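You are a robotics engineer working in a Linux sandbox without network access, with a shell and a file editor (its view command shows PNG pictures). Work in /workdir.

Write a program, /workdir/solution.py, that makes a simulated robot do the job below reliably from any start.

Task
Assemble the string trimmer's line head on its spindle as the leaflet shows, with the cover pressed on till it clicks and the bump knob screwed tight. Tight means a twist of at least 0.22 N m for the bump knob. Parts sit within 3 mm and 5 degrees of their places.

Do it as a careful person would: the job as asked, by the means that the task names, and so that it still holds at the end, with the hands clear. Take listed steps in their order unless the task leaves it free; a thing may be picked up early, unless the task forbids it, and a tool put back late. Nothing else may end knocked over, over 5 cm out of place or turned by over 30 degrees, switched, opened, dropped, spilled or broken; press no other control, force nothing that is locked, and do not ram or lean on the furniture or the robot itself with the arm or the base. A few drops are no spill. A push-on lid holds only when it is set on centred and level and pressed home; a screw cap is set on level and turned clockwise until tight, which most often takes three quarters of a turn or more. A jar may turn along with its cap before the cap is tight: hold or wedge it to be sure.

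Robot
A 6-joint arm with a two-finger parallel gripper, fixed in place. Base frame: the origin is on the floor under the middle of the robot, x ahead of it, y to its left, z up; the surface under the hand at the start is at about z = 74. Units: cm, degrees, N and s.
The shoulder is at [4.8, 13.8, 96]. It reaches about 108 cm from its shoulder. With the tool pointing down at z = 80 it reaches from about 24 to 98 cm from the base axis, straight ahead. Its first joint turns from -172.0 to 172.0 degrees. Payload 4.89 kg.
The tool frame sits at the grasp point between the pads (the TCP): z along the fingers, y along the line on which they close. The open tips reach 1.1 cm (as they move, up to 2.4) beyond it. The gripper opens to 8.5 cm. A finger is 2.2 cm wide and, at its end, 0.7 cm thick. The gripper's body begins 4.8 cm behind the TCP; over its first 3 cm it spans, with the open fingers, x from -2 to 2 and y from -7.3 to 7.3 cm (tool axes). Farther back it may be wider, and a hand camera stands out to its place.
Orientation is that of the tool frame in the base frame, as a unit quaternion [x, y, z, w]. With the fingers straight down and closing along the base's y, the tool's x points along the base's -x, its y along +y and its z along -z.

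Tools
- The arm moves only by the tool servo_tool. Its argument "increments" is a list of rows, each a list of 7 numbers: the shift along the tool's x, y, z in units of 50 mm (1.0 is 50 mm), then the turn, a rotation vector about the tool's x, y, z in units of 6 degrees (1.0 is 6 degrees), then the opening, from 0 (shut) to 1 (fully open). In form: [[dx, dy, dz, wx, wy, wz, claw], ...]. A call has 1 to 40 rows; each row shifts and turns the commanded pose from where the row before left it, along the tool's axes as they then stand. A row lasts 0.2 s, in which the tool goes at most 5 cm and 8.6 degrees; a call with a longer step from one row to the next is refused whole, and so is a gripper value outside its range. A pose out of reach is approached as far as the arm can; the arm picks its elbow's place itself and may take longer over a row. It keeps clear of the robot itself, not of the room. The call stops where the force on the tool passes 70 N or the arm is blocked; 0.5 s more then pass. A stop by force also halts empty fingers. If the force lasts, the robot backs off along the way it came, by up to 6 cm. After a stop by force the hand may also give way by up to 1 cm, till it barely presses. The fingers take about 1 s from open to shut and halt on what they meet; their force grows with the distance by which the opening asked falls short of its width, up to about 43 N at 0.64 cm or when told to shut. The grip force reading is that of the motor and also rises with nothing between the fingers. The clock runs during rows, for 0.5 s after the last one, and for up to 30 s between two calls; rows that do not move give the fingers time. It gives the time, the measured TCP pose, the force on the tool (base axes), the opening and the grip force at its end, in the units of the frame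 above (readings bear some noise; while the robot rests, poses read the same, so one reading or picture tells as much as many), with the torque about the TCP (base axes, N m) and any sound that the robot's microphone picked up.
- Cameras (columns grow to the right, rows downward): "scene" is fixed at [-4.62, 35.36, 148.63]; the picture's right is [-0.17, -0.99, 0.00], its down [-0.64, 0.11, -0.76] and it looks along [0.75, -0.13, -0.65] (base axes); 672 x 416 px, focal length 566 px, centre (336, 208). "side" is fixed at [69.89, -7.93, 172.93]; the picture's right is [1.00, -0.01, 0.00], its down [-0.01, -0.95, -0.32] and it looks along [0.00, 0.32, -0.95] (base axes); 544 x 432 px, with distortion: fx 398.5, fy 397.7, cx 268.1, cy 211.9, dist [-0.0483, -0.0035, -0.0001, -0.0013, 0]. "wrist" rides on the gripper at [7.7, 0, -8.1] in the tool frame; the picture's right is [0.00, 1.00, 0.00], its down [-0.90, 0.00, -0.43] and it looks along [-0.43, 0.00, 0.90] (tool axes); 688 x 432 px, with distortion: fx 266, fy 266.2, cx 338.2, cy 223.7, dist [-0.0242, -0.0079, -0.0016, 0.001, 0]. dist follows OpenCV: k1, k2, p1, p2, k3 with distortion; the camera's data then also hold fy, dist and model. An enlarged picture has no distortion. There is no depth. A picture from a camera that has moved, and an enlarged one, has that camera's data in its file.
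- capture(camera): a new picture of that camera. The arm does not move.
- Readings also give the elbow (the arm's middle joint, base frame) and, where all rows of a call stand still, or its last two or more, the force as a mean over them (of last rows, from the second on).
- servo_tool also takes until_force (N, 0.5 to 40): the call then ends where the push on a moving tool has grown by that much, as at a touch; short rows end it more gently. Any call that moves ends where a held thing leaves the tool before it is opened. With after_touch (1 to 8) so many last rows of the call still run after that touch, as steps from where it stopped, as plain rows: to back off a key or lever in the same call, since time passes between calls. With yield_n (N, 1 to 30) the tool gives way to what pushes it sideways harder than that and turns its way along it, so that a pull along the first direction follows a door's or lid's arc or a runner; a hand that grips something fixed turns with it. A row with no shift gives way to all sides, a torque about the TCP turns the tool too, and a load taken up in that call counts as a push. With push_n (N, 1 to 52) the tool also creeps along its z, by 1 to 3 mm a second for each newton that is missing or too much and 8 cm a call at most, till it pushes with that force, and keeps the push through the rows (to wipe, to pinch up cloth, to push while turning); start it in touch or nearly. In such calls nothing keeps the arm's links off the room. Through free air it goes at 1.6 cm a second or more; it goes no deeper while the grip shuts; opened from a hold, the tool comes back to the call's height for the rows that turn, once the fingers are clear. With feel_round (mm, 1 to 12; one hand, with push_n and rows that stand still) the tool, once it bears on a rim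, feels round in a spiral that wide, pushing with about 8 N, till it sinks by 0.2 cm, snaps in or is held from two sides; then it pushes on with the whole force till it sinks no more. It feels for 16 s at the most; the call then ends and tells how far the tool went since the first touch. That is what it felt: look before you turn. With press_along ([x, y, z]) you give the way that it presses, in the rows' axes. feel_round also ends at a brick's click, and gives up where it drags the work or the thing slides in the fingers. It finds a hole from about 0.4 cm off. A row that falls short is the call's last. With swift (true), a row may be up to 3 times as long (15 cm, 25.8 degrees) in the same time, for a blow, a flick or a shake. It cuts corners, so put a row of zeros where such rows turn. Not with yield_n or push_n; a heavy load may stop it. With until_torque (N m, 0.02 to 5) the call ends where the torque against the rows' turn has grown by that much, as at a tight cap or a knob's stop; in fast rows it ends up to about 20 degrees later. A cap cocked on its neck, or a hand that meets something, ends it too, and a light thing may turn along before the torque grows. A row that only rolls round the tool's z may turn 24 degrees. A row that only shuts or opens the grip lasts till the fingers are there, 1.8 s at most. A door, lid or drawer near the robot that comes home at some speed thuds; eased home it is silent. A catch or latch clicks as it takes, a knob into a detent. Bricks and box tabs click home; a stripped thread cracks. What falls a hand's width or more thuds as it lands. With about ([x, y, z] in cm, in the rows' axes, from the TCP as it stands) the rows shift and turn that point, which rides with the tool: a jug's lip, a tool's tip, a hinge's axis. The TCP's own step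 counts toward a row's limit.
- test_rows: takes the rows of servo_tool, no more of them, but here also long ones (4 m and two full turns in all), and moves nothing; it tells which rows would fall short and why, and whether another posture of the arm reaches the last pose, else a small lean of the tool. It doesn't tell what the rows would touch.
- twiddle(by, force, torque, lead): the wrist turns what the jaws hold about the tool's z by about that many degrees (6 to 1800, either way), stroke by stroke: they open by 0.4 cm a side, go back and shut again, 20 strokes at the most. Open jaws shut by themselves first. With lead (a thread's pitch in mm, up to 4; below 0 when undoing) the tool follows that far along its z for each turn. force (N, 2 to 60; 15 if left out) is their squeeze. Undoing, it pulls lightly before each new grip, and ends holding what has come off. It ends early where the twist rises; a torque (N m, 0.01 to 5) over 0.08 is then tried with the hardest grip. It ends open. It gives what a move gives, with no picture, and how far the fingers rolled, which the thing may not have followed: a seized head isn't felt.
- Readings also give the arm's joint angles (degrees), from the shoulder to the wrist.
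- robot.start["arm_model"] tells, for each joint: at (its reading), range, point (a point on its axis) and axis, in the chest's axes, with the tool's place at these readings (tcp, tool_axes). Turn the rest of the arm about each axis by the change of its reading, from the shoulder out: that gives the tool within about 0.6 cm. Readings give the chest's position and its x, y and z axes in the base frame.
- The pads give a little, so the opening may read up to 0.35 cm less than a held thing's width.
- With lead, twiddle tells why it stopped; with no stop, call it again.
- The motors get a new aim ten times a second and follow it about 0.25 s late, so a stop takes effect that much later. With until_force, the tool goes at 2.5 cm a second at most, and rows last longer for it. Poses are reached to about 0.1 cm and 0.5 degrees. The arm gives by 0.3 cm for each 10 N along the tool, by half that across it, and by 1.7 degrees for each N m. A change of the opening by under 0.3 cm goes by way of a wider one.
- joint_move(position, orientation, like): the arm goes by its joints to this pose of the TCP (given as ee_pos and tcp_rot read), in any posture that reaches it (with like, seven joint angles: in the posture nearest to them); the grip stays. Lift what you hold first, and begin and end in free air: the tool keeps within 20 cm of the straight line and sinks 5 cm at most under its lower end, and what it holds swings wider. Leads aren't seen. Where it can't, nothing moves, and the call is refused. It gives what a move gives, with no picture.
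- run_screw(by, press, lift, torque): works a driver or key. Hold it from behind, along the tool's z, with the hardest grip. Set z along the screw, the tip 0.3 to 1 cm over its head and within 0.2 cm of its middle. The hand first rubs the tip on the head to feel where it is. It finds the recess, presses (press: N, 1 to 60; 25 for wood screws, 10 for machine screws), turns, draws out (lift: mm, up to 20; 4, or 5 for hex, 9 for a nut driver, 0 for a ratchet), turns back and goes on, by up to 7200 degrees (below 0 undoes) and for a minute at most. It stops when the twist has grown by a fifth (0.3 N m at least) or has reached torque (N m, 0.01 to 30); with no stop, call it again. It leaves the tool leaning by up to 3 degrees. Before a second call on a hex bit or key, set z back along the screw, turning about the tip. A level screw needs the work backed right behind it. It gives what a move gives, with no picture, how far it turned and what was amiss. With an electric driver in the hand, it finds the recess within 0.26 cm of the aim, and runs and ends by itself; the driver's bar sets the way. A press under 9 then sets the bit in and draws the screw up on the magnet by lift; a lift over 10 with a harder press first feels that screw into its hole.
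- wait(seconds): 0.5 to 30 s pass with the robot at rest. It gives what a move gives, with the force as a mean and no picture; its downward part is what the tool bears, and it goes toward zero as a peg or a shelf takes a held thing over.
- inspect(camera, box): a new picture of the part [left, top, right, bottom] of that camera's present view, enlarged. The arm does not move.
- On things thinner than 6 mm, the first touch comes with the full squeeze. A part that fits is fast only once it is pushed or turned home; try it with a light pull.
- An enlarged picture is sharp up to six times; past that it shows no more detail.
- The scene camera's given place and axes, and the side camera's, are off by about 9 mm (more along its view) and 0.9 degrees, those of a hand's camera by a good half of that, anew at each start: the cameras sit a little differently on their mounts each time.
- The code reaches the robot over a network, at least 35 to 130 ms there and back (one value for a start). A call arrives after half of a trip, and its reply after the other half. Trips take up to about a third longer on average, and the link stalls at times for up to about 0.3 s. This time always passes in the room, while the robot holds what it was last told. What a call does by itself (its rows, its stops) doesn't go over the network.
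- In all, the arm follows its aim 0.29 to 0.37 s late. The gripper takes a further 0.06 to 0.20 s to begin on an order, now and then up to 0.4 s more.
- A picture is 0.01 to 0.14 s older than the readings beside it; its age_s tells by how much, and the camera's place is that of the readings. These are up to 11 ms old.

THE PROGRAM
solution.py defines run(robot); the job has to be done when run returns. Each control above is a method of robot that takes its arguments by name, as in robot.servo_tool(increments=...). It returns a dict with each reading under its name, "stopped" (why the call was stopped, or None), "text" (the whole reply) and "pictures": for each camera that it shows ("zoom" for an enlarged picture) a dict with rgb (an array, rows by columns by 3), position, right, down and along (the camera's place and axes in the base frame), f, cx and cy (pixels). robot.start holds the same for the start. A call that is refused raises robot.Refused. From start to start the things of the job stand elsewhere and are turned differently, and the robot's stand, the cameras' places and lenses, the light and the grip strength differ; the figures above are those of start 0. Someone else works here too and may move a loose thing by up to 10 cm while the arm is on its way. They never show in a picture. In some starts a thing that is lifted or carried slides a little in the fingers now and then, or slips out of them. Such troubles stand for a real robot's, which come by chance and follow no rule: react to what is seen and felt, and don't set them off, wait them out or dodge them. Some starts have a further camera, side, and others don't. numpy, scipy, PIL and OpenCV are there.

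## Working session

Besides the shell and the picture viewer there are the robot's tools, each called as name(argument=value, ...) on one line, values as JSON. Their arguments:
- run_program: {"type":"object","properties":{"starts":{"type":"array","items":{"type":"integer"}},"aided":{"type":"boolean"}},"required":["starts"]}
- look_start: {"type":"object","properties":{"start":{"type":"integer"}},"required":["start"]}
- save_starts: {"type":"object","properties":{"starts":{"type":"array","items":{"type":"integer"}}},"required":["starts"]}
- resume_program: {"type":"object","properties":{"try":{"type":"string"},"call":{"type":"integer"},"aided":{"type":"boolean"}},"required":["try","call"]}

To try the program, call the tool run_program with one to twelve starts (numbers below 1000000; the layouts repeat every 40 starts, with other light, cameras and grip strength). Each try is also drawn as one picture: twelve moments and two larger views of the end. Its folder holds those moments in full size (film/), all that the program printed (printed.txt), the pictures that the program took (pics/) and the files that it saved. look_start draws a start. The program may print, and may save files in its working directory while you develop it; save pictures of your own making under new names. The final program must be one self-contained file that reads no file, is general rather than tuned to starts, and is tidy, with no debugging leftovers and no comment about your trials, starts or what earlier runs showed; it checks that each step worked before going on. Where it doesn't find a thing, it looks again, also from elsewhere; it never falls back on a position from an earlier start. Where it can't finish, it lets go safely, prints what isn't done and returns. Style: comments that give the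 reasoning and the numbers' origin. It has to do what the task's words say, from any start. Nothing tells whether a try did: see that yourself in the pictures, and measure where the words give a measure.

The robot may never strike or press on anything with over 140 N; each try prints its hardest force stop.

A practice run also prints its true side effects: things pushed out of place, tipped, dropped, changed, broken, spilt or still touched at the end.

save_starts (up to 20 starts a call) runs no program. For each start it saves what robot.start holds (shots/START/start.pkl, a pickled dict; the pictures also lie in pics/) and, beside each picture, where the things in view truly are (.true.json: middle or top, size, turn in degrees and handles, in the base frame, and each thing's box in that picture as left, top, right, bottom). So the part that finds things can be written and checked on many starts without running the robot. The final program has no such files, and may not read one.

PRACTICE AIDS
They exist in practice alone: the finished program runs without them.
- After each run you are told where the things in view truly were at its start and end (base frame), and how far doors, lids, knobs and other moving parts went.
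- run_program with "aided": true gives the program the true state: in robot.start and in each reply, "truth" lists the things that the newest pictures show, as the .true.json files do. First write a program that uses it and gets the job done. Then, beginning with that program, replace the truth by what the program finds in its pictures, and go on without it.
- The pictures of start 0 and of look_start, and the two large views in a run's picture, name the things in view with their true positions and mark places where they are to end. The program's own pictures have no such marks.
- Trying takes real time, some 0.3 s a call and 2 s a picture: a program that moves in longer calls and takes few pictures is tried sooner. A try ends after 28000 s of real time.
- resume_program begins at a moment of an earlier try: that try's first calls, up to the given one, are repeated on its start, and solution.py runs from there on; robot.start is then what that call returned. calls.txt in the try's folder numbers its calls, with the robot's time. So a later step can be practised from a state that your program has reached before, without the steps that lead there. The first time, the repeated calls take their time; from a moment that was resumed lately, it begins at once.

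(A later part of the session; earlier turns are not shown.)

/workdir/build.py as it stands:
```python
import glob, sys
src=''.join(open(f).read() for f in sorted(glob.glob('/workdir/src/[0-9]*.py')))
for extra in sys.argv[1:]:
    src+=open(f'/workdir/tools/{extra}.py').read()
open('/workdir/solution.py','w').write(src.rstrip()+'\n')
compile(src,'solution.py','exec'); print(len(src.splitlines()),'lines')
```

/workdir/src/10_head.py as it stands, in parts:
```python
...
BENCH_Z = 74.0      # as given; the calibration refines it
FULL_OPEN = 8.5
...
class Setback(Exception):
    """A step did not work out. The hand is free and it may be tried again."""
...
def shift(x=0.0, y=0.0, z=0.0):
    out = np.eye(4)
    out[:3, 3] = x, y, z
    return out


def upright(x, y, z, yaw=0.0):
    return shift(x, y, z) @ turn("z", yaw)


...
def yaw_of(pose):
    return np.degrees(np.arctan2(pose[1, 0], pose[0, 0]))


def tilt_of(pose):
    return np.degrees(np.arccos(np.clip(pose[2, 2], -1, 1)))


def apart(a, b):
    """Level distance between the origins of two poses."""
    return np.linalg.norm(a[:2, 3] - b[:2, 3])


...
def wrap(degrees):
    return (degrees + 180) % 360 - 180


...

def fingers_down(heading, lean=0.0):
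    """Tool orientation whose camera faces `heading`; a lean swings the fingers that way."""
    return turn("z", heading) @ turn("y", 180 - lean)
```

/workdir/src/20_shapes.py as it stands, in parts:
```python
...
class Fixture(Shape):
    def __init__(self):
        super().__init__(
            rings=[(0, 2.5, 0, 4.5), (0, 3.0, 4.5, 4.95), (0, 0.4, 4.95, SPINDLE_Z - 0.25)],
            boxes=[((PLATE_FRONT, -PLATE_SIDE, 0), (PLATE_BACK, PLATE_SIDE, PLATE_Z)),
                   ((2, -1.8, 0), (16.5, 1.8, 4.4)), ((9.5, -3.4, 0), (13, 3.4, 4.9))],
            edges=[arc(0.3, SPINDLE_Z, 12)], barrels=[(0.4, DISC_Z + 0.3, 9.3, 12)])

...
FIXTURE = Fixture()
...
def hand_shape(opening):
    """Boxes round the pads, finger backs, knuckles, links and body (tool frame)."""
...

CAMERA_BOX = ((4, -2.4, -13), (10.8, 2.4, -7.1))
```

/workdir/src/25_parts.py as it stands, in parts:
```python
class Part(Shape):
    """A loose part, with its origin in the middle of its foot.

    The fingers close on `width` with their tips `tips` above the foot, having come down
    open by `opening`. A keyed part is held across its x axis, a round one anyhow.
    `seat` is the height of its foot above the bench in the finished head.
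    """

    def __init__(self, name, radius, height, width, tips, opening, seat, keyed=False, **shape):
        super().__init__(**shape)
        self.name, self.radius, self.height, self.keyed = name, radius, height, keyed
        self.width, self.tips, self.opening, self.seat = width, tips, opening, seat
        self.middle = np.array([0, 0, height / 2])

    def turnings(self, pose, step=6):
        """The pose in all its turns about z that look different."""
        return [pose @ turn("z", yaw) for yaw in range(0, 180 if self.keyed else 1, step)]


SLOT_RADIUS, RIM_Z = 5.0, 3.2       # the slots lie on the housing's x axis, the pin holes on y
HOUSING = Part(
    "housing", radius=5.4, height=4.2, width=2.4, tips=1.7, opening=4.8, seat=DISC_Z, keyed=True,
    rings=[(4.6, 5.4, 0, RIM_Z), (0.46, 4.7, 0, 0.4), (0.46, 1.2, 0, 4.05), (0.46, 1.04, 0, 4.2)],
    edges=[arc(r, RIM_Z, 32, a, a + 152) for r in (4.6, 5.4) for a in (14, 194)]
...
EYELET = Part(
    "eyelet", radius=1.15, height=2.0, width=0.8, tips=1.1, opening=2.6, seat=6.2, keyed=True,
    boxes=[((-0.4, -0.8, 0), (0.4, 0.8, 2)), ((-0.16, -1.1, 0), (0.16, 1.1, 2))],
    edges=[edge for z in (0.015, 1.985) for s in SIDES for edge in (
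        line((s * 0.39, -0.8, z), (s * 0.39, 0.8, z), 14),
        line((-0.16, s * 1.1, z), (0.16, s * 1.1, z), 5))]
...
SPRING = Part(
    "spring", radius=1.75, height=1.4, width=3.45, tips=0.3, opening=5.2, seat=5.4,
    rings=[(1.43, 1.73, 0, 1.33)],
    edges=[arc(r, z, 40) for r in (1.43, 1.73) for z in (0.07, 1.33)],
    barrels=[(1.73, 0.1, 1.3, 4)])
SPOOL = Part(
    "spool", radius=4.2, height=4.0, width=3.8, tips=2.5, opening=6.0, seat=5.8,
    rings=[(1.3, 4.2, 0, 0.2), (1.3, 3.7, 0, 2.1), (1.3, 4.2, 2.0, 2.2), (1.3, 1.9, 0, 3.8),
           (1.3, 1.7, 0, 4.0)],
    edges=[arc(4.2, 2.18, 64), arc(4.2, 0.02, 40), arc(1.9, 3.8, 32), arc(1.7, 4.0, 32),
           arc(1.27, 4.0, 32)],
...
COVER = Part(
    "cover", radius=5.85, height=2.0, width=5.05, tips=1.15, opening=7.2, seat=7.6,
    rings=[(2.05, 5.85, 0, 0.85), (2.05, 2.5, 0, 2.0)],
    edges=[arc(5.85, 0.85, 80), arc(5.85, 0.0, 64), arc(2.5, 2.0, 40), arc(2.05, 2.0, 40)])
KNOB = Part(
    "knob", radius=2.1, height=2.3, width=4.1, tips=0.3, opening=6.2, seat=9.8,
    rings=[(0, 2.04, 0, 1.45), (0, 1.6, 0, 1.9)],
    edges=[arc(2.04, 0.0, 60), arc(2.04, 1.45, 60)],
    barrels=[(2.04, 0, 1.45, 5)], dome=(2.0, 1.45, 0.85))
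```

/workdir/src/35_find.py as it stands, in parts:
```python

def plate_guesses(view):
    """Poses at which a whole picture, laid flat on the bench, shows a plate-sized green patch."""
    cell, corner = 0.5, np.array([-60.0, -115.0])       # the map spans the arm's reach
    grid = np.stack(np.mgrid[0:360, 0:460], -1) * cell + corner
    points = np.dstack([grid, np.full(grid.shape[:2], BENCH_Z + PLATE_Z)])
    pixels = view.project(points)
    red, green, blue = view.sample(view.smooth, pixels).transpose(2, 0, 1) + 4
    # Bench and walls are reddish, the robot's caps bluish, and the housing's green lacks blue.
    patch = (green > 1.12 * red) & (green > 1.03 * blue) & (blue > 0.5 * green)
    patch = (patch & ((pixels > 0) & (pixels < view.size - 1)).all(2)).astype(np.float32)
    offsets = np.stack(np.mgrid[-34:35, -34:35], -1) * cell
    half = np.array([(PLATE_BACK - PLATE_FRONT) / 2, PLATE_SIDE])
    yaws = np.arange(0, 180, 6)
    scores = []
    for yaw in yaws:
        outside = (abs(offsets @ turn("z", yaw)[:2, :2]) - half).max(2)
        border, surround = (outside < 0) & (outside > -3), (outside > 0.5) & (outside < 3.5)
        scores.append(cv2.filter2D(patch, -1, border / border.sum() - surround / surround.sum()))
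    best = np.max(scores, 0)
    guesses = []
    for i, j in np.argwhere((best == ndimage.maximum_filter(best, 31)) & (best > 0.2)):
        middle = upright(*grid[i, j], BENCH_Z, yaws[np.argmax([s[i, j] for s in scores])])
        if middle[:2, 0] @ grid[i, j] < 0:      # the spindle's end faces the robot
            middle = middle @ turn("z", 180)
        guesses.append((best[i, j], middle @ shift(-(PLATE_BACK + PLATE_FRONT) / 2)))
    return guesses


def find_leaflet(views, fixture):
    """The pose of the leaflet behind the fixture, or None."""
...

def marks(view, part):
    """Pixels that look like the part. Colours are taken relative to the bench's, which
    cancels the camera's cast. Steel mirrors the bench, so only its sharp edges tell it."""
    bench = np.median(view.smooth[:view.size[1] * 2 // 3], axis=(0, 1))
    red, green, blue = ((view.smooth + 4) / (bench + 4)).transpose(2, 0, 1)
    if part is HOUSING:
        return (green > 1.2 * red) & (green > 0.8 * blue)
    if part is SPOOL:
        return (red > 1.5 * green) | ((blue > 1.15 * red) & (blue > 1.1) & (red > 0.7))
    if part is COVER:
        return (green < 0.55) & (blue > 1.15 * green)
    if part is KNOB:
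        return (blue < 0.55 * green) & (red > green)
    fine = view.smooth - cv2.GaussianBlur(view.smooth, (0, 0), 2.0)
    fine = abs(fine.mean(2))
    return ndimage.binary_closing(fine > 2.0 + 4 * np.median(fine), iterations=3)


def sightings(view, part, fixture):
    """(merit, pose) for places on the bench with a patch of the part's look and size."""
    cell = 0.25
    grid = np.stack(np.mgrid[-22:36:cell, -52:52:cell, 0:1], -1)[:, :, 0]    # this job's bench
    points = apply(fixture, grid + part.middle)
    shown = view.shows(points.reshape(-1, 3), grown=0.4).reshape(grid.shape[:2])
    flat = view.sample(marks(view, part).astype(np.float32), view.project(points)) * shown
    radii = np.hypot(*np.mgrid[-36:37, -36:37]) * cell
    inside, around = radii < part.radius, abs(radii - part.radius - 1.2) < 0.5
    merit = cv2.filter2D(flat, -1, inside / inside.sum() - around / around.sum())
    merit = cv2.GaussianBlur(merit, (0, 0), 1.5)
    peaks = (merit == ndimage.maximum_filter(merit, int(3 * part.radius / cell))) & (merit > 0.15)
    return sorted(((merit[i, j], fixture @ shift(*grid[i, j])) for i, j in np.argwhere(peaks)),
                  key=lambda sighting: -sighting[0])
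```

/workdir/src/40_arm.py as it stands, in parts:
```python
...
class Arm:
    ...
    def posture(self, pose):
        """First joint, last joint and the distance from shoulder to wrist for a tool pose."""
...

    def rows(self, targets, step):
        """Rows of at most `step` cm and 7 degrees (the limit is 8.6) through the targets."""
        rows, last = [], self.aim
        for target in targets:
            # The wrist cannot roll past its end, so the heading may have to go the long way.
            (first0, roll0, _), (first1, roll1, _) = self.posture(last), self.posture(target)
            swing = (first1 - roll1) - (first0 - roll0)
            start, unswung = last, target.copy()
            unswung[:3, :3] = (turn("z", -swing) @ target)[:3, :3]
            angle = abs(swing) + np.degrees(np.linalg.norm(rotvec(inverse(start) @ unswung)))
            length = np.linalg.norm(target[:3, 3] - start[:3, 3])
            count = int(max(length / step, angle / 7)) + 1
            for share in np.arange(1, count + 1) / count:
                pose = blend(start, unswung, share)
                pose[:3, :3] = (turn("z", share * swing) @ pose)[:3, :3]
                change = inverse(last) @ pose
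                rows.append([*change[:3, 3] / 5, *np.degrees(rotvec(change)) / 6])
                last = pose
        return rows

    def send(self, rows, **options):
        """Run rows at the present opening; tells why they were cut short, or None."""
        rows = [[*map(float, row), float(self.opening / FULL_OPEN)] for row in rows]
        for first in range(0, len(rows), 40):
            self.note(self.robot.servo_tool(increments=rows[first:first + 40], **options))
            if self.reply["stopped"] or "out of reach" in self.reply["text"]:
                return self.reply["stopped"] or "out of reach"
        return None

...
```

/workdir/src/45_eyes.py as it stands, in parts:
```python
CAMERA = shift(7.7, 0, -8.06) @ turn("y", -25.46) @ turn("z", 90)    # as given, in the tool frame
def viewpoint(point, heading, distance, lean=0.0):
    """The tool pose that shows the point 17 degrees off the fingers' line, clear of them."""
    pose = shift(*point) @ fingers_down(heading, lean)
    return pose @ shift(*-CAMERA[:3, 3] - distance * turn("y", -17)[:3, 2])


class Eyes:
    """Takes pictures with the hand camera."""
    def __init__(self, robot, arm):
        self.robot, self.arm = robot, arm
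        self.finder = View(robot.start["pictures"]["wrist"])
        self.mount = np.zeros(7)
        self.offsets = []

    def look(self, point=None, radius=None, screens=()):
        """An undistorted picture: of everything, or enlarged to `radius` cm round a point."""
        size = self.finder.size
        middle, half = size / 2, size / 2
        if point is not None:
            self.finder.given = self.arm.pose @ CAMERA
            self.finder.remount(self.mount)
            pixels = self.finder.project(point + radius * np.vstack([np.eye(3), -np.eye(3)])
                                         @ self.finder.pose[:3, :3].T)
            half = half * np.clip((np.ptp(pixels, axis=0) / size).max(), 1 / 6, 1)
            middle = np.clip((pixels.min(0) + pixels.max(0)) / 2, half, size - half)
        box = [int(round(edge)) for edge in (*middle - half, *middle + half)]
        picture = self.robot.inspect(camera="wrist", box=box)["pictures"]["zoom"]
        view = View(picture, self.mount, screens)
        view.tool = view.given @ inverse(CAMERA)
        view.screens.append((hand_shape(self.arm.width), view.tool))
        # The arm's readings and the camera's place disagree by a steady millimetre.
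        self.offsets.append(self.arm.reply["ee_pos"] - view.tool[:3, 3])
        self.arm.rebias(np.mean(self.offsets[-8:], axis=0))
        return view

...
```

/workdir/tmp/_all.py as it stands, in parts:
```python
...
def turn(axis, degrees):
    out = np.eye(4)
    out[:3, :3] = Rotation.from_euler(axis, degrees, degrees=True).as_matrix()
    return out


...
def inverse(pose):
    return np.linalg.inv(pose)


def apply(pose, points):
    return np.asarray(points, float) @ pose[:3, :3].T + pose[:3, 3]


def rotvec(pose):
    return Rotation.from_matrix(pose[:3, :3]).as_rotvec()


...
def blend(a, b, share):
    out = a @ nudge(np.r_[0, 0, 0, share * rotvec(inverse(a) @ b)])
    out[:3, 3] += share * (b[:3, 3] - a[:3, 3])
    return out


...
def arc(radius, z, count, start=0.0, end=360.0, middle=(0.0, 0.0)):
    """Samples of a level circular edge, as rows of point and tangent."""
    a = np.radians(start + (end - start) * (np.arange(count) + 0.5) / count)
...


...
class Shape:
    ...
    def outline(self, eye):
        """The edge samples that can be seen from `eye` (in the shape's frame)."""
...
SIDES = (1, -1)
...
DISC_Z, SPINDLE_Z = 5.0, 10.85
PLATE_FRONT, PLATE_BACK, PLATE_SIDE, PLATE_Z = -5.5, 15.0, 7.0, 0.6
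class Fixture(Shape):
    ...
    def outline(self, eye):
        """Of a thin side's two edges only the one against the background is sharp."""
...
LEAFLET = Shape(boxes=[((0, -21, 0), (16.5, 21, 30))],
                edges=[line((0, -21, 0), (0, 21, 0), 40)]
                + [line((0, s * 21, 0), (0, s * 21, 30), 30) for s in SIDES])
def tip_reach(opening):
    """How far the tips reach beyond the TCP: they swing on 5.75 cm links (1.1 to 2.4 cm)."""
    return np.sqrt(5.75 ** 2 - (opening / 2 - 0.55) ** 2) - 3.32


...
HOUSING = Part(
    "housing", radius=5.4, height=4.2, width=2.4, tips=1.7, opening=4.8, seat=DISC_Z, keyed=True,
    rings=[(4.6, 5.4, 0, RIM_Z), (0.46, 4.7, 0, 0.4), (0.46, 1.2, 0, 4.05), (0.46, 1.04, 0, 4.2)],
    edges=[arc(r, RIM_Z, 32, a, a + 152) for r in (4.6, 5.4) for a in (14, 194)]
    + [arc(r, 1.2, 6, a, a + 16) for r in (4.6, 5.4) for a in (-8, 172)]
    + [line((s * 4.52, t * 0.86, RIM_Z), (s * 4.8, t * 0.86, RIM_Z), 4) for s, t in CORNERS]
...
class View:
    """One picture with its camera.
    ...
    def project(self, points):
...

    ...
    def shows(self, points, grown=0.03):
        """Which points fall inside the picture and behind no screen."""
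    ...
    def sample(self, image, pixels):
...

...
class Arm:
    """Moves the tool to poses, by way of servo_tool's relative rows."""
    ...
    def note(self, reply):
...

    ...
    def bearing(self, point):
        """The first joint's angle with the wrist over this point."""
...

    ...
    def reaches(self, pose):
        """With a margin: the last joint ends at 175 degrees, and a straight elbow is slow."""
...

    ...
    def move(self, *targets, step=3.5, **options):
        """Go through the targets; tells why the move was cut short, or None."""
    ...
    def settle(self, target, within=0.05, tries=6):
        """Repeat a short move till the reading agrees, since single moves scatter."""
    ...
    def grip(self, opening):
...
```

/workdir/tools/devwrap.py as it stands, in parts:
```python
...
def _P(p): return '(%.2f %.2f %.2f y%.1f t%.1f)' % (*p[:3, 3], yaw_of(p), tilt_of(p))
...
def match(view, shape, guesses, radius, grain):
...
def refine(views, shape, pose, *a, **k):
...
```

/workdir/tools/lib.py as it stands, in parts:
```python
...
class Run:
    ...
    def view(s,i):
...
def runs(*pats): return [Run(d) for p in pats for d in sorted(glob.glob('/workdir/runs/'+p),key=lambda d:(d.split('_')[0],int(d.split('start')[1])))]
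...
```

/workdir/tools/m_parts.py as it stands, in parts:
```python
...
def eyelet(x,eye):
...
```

View /workdir/tmp/a.png

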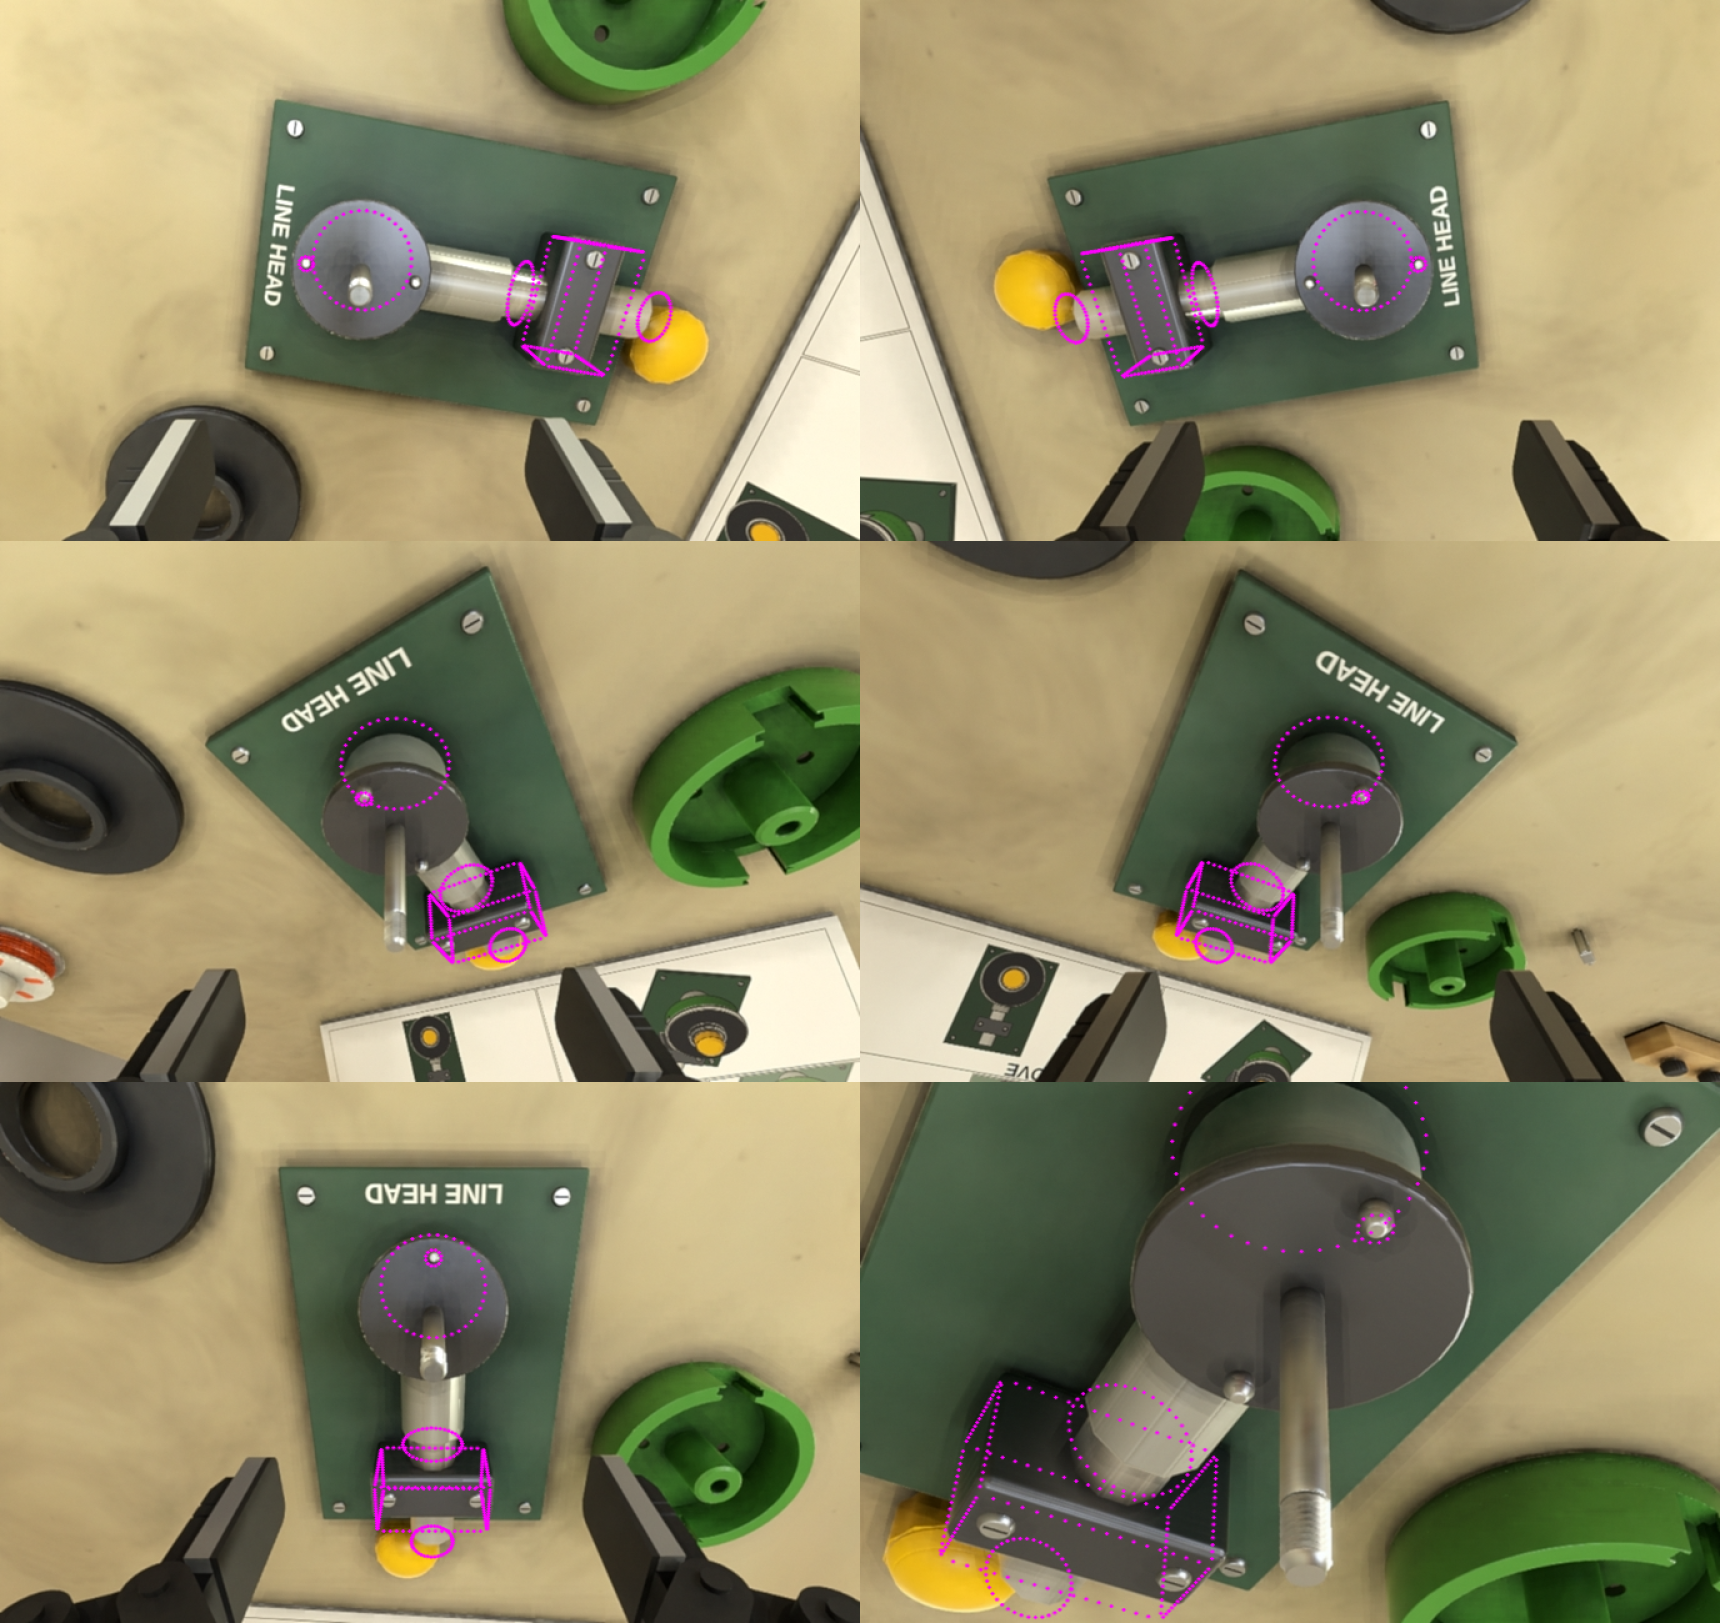

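```bash
cd /workdir && python - <<'EOF'
s=open('src/20_shapes.py').read()
s=s.replace("((2, -1.8, 0), (16.5, 1.8, 4.4)), ((9.5, -3.4, 0), (13, 3.4, 4.9))],","((2, -1.7, 0), (9, 1.7, 4.0)), ((8.8, -3.3, 0), (12.3, 3.3, 4.4)),\n                   ((12, -1.3, 0), (14.8, 1.3, 3.7))],")
s=s.replace('''CAMERA_BOX = ((4, -2.4, -13), (10.8, 2.4, -7.1))''','''def hand_points(opening):
    """Points on the faces of the hand and its camera, closer together on the small boxes."""
    points = []
    for low, high in [*hand_shape(opening).boxes, np.array([(4, -2.4, -13), (10.8, 2.4, -7.1)])]:
        spacing = 0.7 if high[2] > -4.5 else 1.3
        axes = [np.linspace(a, b, int((b - a) / spacing) + 2) for a, b in zip(low, high)]
        grid = np.stack(np.meshgrid(*axes), -1).reshape(-1, 3)
        points.append(grid[((grid == low) | (grid == high)).any(1)])
    return np.vstack(points)''')
open('src/20_shapes.py','w').write(s)

s=open('src/35_find.py').read()
a=s.index("    fine = view.smooth - "); b=s.index("def sightings")
s=s[:a]+'''    grey = view.smooth.mean(2)
    sharp = abs(grey - cv2.GaussianBlur(grey, (0, 0), 2.0))
    sharp = (sharp > 1.5 + 4 * np.median(sharp)) & ~ndimage.binary_dilation(painted(view), None, 5)
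    return ndimage.binary_closing(sharp, iterations=5)


'''+s[b:]
a=s.index("def marks"); b=s.index("    if part is HOUSING")
s=s[:a]+'''def tints(view):
    """Red, green and blue relative to the bench's, which cancels the camera's colour cast."""
    return ((view.smooth + 4) / (view.bench_colour + 4)).transpose(2, 0, 1)


def painted(view):
    """Patches too dark or too colourful for steel, which ranges from the bench's hue to white."""
    red, green, blue = tints(view)
    odd = (green < 0.35) | (abs(np.log(green / red) - 0.03) > 0.3) | (blue < 0.6 * red)
    return ndimage.binary_opening(odd)


def marks(view, part):
    """Pixels that look like the part. Steel mirrors the bench, so only sharp edges tell it."""
    red, green, blue = tints(view)
'''+s[b:]
open('src/35_find.py','w').write(s)

s=open('src/40_arm.py').read()
a=s.index("    def rows("); b=s.index("    def send(")
s=s[:a]+'''    def path(self, targets, step):
        """Poses from the aim through the targets, `step` cm and 7 degrees apart at most."""
        poses = [self.aim]
        for target in targets:
            # The wrist cannot roll past its end, so the heading may have to go the long way.
            start, unswung = poses[-1], target.copy()
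            (first0, roll0, _), (first1, roll1, _) = self.posture(start), self.posture(target)
            swing = (first1 - roll1) - (first0 - roll0)
            unswung[:3, :3] = (turn("z", -swing) @ target)[:3, :3]
            angle = abs(swing) + np.degrees(np.linalg.norm(rotvec(inverse(start) @ unswung)))
            length = np.linalg.norm(target[:3, 3] - start[:3, 3])
            count = int(max(length / step, angle / 7)) + 1
            for share in np.arange(1, count + 1) / count:
                pose = blend(start, unswung, share)
                pose[:3, :3] = (turn("z", share * swing) @ pose)[:3, :3]
                poses.append(pose)
        return poses

    def rows(self, targets, step):
        poses = self.path(targets, step)
        changes = [inverse(a) @ b for a, b in zip(poses, poses[1:])]
        return [[*change[:3, 3] / 5, *np.degrees(rotvec(change)) / 6] for change in changes]

'''+s[b:]
open('src/40_arm.py','w').write(s)
EOF
cat > tools/t3.py <<'EOF'
exec(open('/workdir/tools/lib.py').read())
# does the exposure / cast vary between pictures of one run?
for R in runs('012_start0','012_start3','013_start54'):
    for i in R.pics[::2]:
        v=R.view(i); pts=apply(R.fix,np.mgrid[-15:15:.5,-40:40:.5,0:1].reshape(3,-1).T); v.screens+=[(FIXTURE,R.fix)]; pts=pts[v.shows(pts)]
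        if len(pts)>30:
            c=np.median(v.sample(v.smooth,v.project(pts)[None])[0],0); print(i,c.round(),(c/c[1]).round(2),end='; ')
    print()
EOF
python tools/t3.py
```

```text
2 [180. 164. 130.] [1.1 1.  0.8]; 5 [145. 130.  98.] [1.11 1.   0.76]; 8 [148. 132. 101.] [1.12 1.   0.76]; 11 [175. 159. 125.] [1.1  1.   0.79]; 14 [169. 154. 123.] [1.1  1.   0.79]; 17 [158. 144. 113.] [1.1  1.   0.79]; 20 [155. 140. 110.] [1.11 1.   0.79]; 22 [182. 167. 137.] [1.09 1.   0.82]; 24 [139. 123.  91.] [1.12 1.   0.74]; 27 [166. 153. 122.] [1.09 1.   0.8 ]; 29 [177. 162. 126.] [1.09 1.   0.77]; 31 [173. 158. 127.] [1.09 1.   0.8 ]; 34 [150. 135. 108.] [1.11 1.   0.8 ]; 36 [156. 142. 115.] [1.09 1.   0.81]; 
2 [166. 133.  98.] [1.25 1.   0.74]; 5 [164. 131.  95.] [1.25 1.   0.72]; 8 [163. 128.  90.] [1.28 1.   0.71]; 11 [167. 133. 100.] [1.25 1.   0.75]; 14 [182. 150. 109.] [1.21 1.   0.73]; 17 [179. 143. 104.] [1.25 1.   0.73]; 20 [183. 144. 104.] [1.27 1.   0.72]; 22 [187. 157. 118.] [1.19 1.   0.75]; 24 [169. 133.  91.] [1.28 1.   0.68]; 27 [208. 170. 132.] [1.22 1.   0.78]; 29 [228. 186. 140.] [1.22 1.   0.75]; 32 [189. 151. 113.] [1.25 1.   0.75]; 34 [156. 120.  89.] [1.3  1.   0.74]; 
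2 [158. 148. 107.] [1.07 1.   0.72]; 5 [187. 164. 122.] [1.14 1.   0.74]; 8 [181. 156. 113.] [1.16 1.   0.72]; 11 [188. 167. 127.] [1.13 1.   0.76]; 14 [181. 162. 120.] [1.12 1.   0.74]; 17 [170. 154. 111.] [1.1  1.   0.72]; 20 [173. 152. 111.] [1.14 1.   0.73]; 22 [171. 160. 119.] [1.07 1.   0.75]; 24 [208. 187. 145.] [1.11 1.   0.77]; 27 [210. 187. 145.] [1.12 1.   0.78]; 29 [184. 163. 126.] [1.13 1.   0.77]; 32 [198. 176. 134.] [1.12 1.   0.76]; 34 [150. 127.  93.] [1.18 1.   0.73]; 
```

```bash
cd /workdir && python - <<'EOF'
s=open('src/45_eyes.py').read()
s=s.replace("""        self.offsets = []
""","""        self.offsets = []
        self.bench_colour = None
""").replace("""        view.tool = view.given @ inverse(CAMERA)
""","""        view.tool, view.bench_colour = view.given @ inverse(CAMERA), self.bench_colour
""")
open('src/45_eyes.py','w').write(s)
s=open('src/25_parts.py').read()
s=s.replace("""    `seat` is the height of its foot above the bench in the finished head.
""","""    Its foot first meets the head at `entry` above the bench and ends at `seat`.
""").replace("opening, seat, keyed=False, **shape):","opening, entry, seat,\n                 keyed=False, **shape):").replace("""self.width, self.tips, self.opening, self.seat = width, tips, opening, seat
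""","""self.width, self.tips, self.opening = width, tips, opening
        self.entry, self.seat = entry, seat
""")
s=s.replace("opening=4.8, seat=DISC_Z, keyed=True,","opening=4.8,\n    entry=SPINDLE_Z, seat=DISC_Z, keyed=True,")
s=s.replace("opening=2.6, seat=6.2, keyed=True,","opening=2.6,\n    entry=8.2, seat=6.2, keyed=True,")
s=s.replace("seat=5.4","entry=9.2, seat=5.4").replace("seat=5.8","entry=9.2, seat=5.8").replace("seat=7.6","entry=9.2, seat=7.6").replace("seat=9.8","entry=SPINDLE_Z, seat=9.8")
open('src/25_parts.py','w').write(s)
s=open('src/10_head.py').read()
s=s.replace('''def fingers_down''','''def raised(pose, by):
    return shift(z=by) @ pose


def fingers_down''')
open('src/10_head.py','w').write(s)
EOF
cat > src/50_bench.py <<'EOF'

# ------------------------------------------------------------------- bench

class Bench:
    """Knows where things are, and moves the hand among them."""

    def __init__(self, robot):
        self.robot = robot
        self.arm = Arm(robot)
        self.eyes = Eyes(robot, self.arm)
        self.fixture = None
        self.furniture, self.mounted, self.loose = [], [], []       # (shape, pose) pairs

    def things(self):
        return self.furniture + self.mounted + self.loose

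    def height(self, pose):
        return pose[2, 3] - self.fixture[2, 3]

    def clearance(self, points):
        """The least distance of the points from any known thing."""
        return min(shape.distance(apply(inverse(pose), points)).min()
                   for shape, pose in self.things())

    def travel(self, target, load=np.zeros((0, 3))):
        """Up, across and down, no higher than needed. `load` is points of a held part."""
        body = np.vstack([hand_points(max(self.arm.width, self.arm.opening)), load])
        ends = self.arm.aim, target
        lowest = [apply(end, body)[:, 2].min() - self.fixture[2, 3] for end in ends]
        room = min(2.0, *(self.clearance(apply(end, body)) - 0.1 for end in ends))
        # 5.5 cm clears anything loose on the bench, and 30 cm the leaflet.
        for level in (5.5, 9, 12.5, 18, 24, 30):
            route = [raised(end, max(0, level - low)) for end, low in zip(ends, lowest)] + [target]
            if all(self.clearance(apply(pose, body)) > room for pose in self.arm.path(route, 2.0)):
                break
        cut = self.arm.move(*route)
        if cut:
            raise Setback(f"a move was cut short ({cut})")

    def go_look(self, point, distance, swing=0, lean=0):
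        """Bring the camera to `distance` from the point, leaning out as far as reach demands."""
        for more in range(0, 65, 5):
            pose = viewpoint(point, yaw_of(self.fixture) + swing, distance, lean + more)
            if self.arm.reaches(pose):
                return self.travel(pose)
        raise Setback("a point of view is out of reach")

    def outlooks(self):
        """Whole pictures: those of the start, then new ones as the hand swings round, high up."""
        yield from self.robot.start["pictures"].values()
        first = self.arm.bearing(self.arm.pose[:3, 3])
        for swing in (0, -35, 35, 70, -70):
            pose = upright(*self.arm.shoulder[:2], BENCH_Z + 36, first + swing)
            self.arm.move(pose @ shift(50, self.arm.side_step) @ fingers_down(0, 15))
            for camera in self.robot.start["pictures"]:
                yield self.robot.capture(camera=camera)["pictures"][camera]

    def find_fixture(self):
        for picture in self.outlooks():
            view = View(picture)
            for guess in plate_guesses(view):
                pose, score = match(view, FIXTURE, swung(guess, 12, 3), 4, 0.2)
                pose, found = refine([view], FIXTURE, pose, (2, 2, 0, 0, 0, 10), (0.6, 0.3))
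                if score > 0.42 and found > 0.62 and self.calibrate(pose):
                    return
        raise Setback("the fixture was not found")

    def calibrate(self, guess):
        """Look at the fixture from all round; tells whether it was really there.

        Turning the hand shows the camera's sideways error and leaning it the error in depth.
        """
        self.fixture, self.furniture = guess, [(FIXTURE, guess)]
        views, poses = [], []
        for distance, swing, lean in ((36, 0, 0), (21, -80, -10), (21, -30, 25),
                                      (21, 30, 25), (21, 80, -10), (19, 0, 0)):
            self.go_look(apply(self.fixture, (0, 0, DISC_Z)), distance, swing, lean)
            pair = [self.eyes.look(apply(self.fixture, (3, 0, 2)), 14),
                    self.eyes.look(apply(self.fixture, (0, 0, 7)), 4.5)]
            pose, score = match(pair[0], FIXTURE, swung(self.fixture, 6, 2), 6, 0.15)
            pose, found = refine(pair, FIXTURE, pose, (1, 1, 1, 1, 1, 3), (0.4, 0.2, 0.1))
            if score < 0.3 or found < 0.55:
                return False
            if not views:
                self.fixture = upright(*pose[:3, 3], yaw_of(pose))
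            views += pair
            poses += [pose, pose]
        self.fixture, found = self.eyes.calibrate(views, poses)
        self.furniture = [(FIXTURE, self.fixture)]
        leaflet = find_leaflet([views[4], views[6], views[10]], self.fixture)
        if leaflet is not None:
            self.furniture.append((LEAFLET, leaflet))
        return found > 0.6

    def identify(self, part, guess, radius=1.5):
        """The pose of the part if an enlarged picture shows it near the guess, else None."""
        view = self.eyes.look(apply(guess, part.middle), part.radius + radius + 0.5, self.things())
        pose, score = match(view, part, part.turnings(guess), radius, 0.06)
        pose, found = refine([view], part, pose, (0.5, 0.5, 0, 0, 0, 10 * part.keyed))
        if score > 0.45 and found > 0.4 and right_colour(view, part, pose):
            return pose
        return None

    def survey(self, wanted):
        """Look over the bench, from one side after another, till the wanted parts are found."""
        self.loose, missing = [], sorted(wanted, key=lambda part: -part.radius)
        for side, swing in ((26, 0), (0, 0), (-26, 0), (-13, 50), (13, -50), (38, 0), (-36, 0)):
            self.arm.opening = FULL_OPEN
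            self.go_look(apply(self.fixture, (5, side, 0)), 42, swing, -10)
            tried = []
            for depth in (None, -7, 17):        # everything, then front and back enlarged
                if depth is None:
                    view = self.eyes.look(screens=self.things())
                    view.bench_colour = self.eyes.bench_colour = bench_colour(view, self.fixture)
                else:
                    view = self.eyes.look(apply(self.fixture, (depth, side, 0)), 14, self.things())
                for part in dict.fromkeys(missing):
                    guesses = [guess for guess in sightings(view, part, self.fixture)
                               if not any(p is part and apart(guess, at) < 1 for p, at in tried)]
                    for guess in guesses[:4]:
                        tried.append((part, guess))
                        pose = self.identify(part, guess) if part in missing else None
                        if pose is not None:
                            missing.remove(part)
                            self.loose.append((part, pose))
                            view.screens.append((part, pose))
                if not missing:
                    return

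EOF
python - <<'EOF'
s=open('/workdir/src/35_find.py').read()
s=s.replace("""        guesses.append((best[i, j], middle @ shift(-(PLATE_BACK + PLATE_FRONT) / 2)))
    return guesses
""","""        yield middle @ shift(-(PLATE_BACK + PLATE_FRONT) / 2)
""").replace("""    best = np.max(scores, 0)
    guesses = []
    for i, j in np.argwhere((best == ndimage.maximum_filter(best, 31)) & (best > 0.2)):
""","""    for i, j in peaks(np.max(scores, 0), 31, 0.2):
""")
s=s.replace('''def plate_guesses''','''def peaks(image, spacing, least):
    """Indices of the local maxima above `least`, highest first."""
    found = np.argwhere((image == ndimage.maximum_filter(image, spacing)) & (image > least))
    return found[np.argsort(-image[tuple(found.T)])]


def plate_guesses''')
a=s.index("    peaks = (merit")
s=s[:a]+'''    guesses = [fixture @ shift(*grid[i, j])
               for i, j in peaks(merit, int(3 * part.radius / cell), 0.2)]
    return [guess for guess in guesses if apart(guess, view.pose) < 34]     # not too slanting


def right_colour(view, part, pose):
    """Tells the part from things of a like outline, such as a brass piece from an eyelet."""
    inside = np.zeros(view.rgb.shape[:2], np.uint8)
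    cv2.fillConvexPoly(inside, cv2.convexHull(view.outline(part, pose)[1].astype(np.int32)), 1)
    if part in (EYELET, SPRING):
        return painted(view)[inside > 0].mean() < 0.35
    return marks(view, part)[inside > 0].mean() > 0.25

'''
s=s.replace('"""(merit, pose) for places on the bench with a patch of the part\'s look and size."""','"""Places on the bench with a patch of the part\'s look and size, likeliest first."""')
s=s.replace('''def tints(view):''','''def bench_colour(view, fixture):
    points = apply(fixture, np.mgrid[-15:15, -40:40, 0:1].reshape(3, -1).T)
    return np.median(view.sample(view.smooth, view.project(points[view.shows(points)])[None])[0], 0)


def tints(view):''')
open('/workdir/src/35_find.py','w').write(s)
s=open('/workdir/src/10_head.py').read()
s=s.replace('''def fingers_down''','''def swung(pose, limit, step):
    """The pose in a fan of turns about its z."""
    return [pose @ turn("z", angle) for angle in np.arange(-limit, limit + step / 2, step)]


def fingers_down''')
open('/workdir/src/10_head.py','w').write(s)
s=open('/workdir/src/25_parts.py').read()
s=s.replace('''def turnings(self, pose, step=6):''','''def turnings(self, pose):''').replace('''[pose @ turn("z", yaw) for yaw in range(0, 180 if self.keyed else 1, step)]''','''swung(pose, 87 * self.keyed, 6)''')
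s=s.replace('''        self.middle = np.array([0, 0, height / 2])
''','''        self.middle = np.array([0, 0, height / 2])
        self.hull = np.vstack([arc(radius, z, 16) for z in (0, height)])[:, :3]
''')
open('/workdir/src/25_parts.py','w').write(s)
EOF
cat > src/60_job.py <<'EOF'

# --------------------------------------------------------------------- job

class Job(Bench):
    def __init__(self, robot):
        super().__init__(robot)
        self.todo = [HOUSING, EYELET, EYELET, SPRING, SPOOL, COVER, KNOB]
        self.held = None

    def plan_grasp(self, part, pose):
        """The best hold, as the tool's pose in the part's frame."""
        body = np.vstack([hand_points(part.opening), hand_points(part.width)])
        options = []
        for angle in (90, 270) if part.keyed else range(0, 360, 15):
            for lean in (0, 10, -10, 17, -17, 24, -24, 30):
                hold = (shift(z=part.tips + 1.1 * abs(np.sin(np.radians(lean))))
                        @ fingers_down(angle, lean) @ shift(z=-tip_reach(part.width)))
                swing = abs(wrap(yaw_of(pose) + angle - yaw_of(self.fixture)))
                if self.arm.reaches(pose @ hold) and self.arm.reaches(raised(pose @ hold, 6)):
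                    room = self.clearance(apply(pose @ hold, body))
                    options.append((min(room, 1.2) + min(room, 0.4) * 4 - abs(lean) / 30 - swing / 300, room, lean, hold))
        if not options:
            raise Setback(f"the {part.name} is out of reach")
        _, room, lean, hold = max(options, key=lambda option: option[0])
        print("   grasp room %.2f lean %d" % (room, lean))
        return hold

    def lower(self, target, force=5, step=0.4):
        return self.arm.move(target, step=step, until_force=force)

    def pick(self, part):
        if part not in dict(self.loose):
            self.survey(self.todo)
        if part not in dict(self.loose):
            raise Setback(f"the {part.name} was not found")
        _, pose = self.loose.pop([p for p, _ in self.loose].index(part))
        hold = self.plan_grasp(part, pose)
        above = part.height - part.tips
        self.arm.opening = part.opening
        self.travel(raised(pose @ hold, above + 4.5))
        pose = self.identify(part, pose)
        if pose is None:
            raise Setback(f"the {part.name} is no longer where it was")
        hold = self.plan_grasp(part, pose)
        self.arm.move(raised(pose @ hold, above + 0.6), step=1.5)
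        self.arm.settle(raised(pose @ hold, above + 0.6), 0.15)
        again = self.identify(part, pose, 0.6)
        if again is None or apart(again, pose) > 0.3:
            self.arm.move(raised(self.arm.aim, 5))
            raise Setback(f"the {part.name} has been moved")
        if self.lower(pose @ hold):
            self.arm.move(raised(self.arm.aim, 5))
            raise Setback(f"the fingers met something beside the {part.name}")
        self.arm.settle(pose @ hold, 0.08)
        self.arm.grip(0)
        if abs(self.arm.width - part.width) > 0.4:
            self.release(part)
            raise Setback(f"the fingers missed the {part.name}")
        view = self.eyes.look(apply(pose, part.middle), part.radius + 1, self.things())
        pose, found = refine([view], part, pose, (0.2, 0.2, 0, 0, 0, 2 * part.keyed))
        self.held = inverse(view.tool) @ pose
        print("   held", self.arm.width, (hold @ self.held)[:3, 3], np.degrees(rotvec(hold @ self.held)), round(found, 2))
        self.check_hold(part)

    def check_hold(self, part):
        pose = self.arm.pose @ self.held
        view = self.eyes.look(apply(pose, part.middle), part.radius + 1)
        pose, found = refine([view], part, view.tool @ self.held, (0.3, 0.03, 0.3, 0, 5, 2 * (part is HOUSING)), axes=view.tool @ shift(z=tip_reach(part.width)))
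        d = inverse(view.tool) @ pose
        print("   inhand", self.arm.width, d[:3, 3] - self.held[:3, 3], np.degrees(rotvec(d @ inverse(self.held))), round(found, 2))

    def release(self, part):
        self.arm.grip(part.width + 1.2)
        self.held = None
        self.arm.move(raised(self.arm.aim, max(5, 15.5 - self.height(self.arm.aim))), step=1.5)

    def carry(self, part, goal):
        self.travel(goal @ inverse(self.held), apply(self.held, part.hull))

    def facing(self, part, goal):
        """The goal, turned such that the camera stays on the robot's side."""
        turn_by = wrap(yaw_of(self.fixture) + 180 - yaw_of(goal @ inverse(self.held)))
        return goal @ turn("z", 180 * round(turn_by / 180) if part.keyed else turn_by)

    def goal(self, part):
        if part is EYELET:
            side = SIDES[len(self.mounted) - 1]
            return self.mounted[0][1] @ shift(side * SLOT_RADIUS, 0, EYELET.seat - DISC_Z)
        return self.fixture @ upright(0, 0, part.seat, 90)

    def insert(self, part, goal, depth):
        """Lower the part till its foot is within `depth` of the goal."""
        tool = goal @ inverse(self.held)
        over = part.entry - part.seat + 0.4
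        if self.lower(raised(tool, over)):
            print("   early touch")
        self.arm.settle(raised(tool, over))
        for _ in range(4):
            self.lower(raised(tool, depth - 0.25), step=0.2)
            left = self.arm.pose[2, 3] - tool[2, 3]
            print("   left %.2f" % left, (self.arm.pose - tool)[:2, 3])
            if left < depth + 0.15:
                return
            if part is COVER and left < 0.6:
                return
            self.arm.send([np.zeros(6)] * 6, push_n=8, feel_round=3)
            self.arm.aim = self.arm.pose
            if self.arm.pose[2, 3] - tool[2, 3] < depth + 0.15:
                return
        raise RuntimeError(f"the {part.name} would not go in")

    def screw(self):
        arm = self.arm
        start = arm.pose
        arm.send([[0, 0, 0, 0, 0, 1.4]] * 14, push_n=8)
        rolled = 0
        for _ in range(10):
            arm.note(self.robot.twiddle(by=480, force=30, torque=0.35, lead=1.25))
            arm.aim, arm.opening = arm.pose, arm.width
            rolled += arm.reply["fingers rolled"]
            if arm.reply["stopped"]:
                break
            z = start[2, 3] - min(0.7, rolled / 360 * 0.125)
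            arm.settle(shift(*self.fixture[:2, 3], z) @ fingers_down(yaw_of(arm.pose) + 180), 0.1)

    def fit(self, part):
        self.pick(part)
        goal = self.facing(part, self.goal(part))
        top = part.entry if part is EYELET else SPINDLE_Z
        self.carry(part, raised(goal, top - part.seat + 1.2))
        self.check_hold(part)
        self.insert(part, goal, {EYELET: 1.25, KNOB: 0.7}.get(part, 0))
        if part is COVER:
            self.arm.send([np.zeros(6)] * 8, push_n=20)
            self.arm.aim = self.arm.pose
            print("   heard", self.arm.heard)
        if part is KNOB:
            self.screw()
        self.release(part)
        self.arm.opening = FULL_OPEN
        self.go_look(apply(self.fixture, (0, 0, DISC_Z)), 20)
        view = self.eyes.look(apply(goal, part.middle), part.radius + 1, self.things())
        pose, found = refine([view], part, goal, (0.1, 0.1, 0.5, 3, 3, 3 * part.keyed))
        d = inverse(goal) @ pose
        print("   placed", d[:3, 3], np.degrees(rotvec(d)), round(found, 2))
        self.mounted.append((part, goal))
        if part in (HOUSING, EYELET):
            view = self.eyes.look(apply(self.mounted[0][1], HOUSING.middle), 6.4, self.furniture)
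            pose, found = refine([view], HOUSING, self.mounted[0][1], (0.1, 0.1, 0, 0, 0, 3))
            print("   housing", (inverse(self.fixture) @ pose)[:3, 3], yaw_of(inverse(self.fixture) @ pose), found)
            self.mounted[0] = HOUSING, pose

    def assemble(self):
        self.find_fixture()
        setbacks = 0
        while self.todo and setbacks < 4:
            try:
                print(self.todo[0].name)
                self.fit(self.todo[0])
                self.todo.pop(0)
            except Setback as why:
                print("Setback:", why)
                setbacks += 1


def run(robot):
    job = Job(robot)
    job.assemble()
    print("left", [part.name for part in job.todo])
EOF
cat >> tools/devwrap.py <<'EOF'
_cal = Bench.calibrate
def _cal2(self, guess):
    ok = _cal(self, guess); _EV.append(dict(kind='cal', mount=self.eyes.mount, fix=self.fixture, furniture=[p for s, p in self.furniture]))
    print('CAL', ok, _P(self.fixture), [_P(inverse(self.fixture) @ p) for s, p in self.furniture[1:]])
    return ok
Bench.calibrate = _cal2
_sur = Bench.survey
def _sur2(self, *a, **k):
    n = len(_LOG); r = _sur(self, *a, **k)
    print('   survey', len(_LOG) - n, 'calls', ' '.join('%s(%.0f,%.0f)' % (p.name, *(inverse(self.fixture) @ q)[:2, 3]) + (' TILT %.0f' % tilt_of(q) if tilt_of(q) > 1 else '') for p, q in self.loose))
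    return r
Bench.survey = _sur2
EOF
python build.py devwrap
```

```text
1153 lines
```

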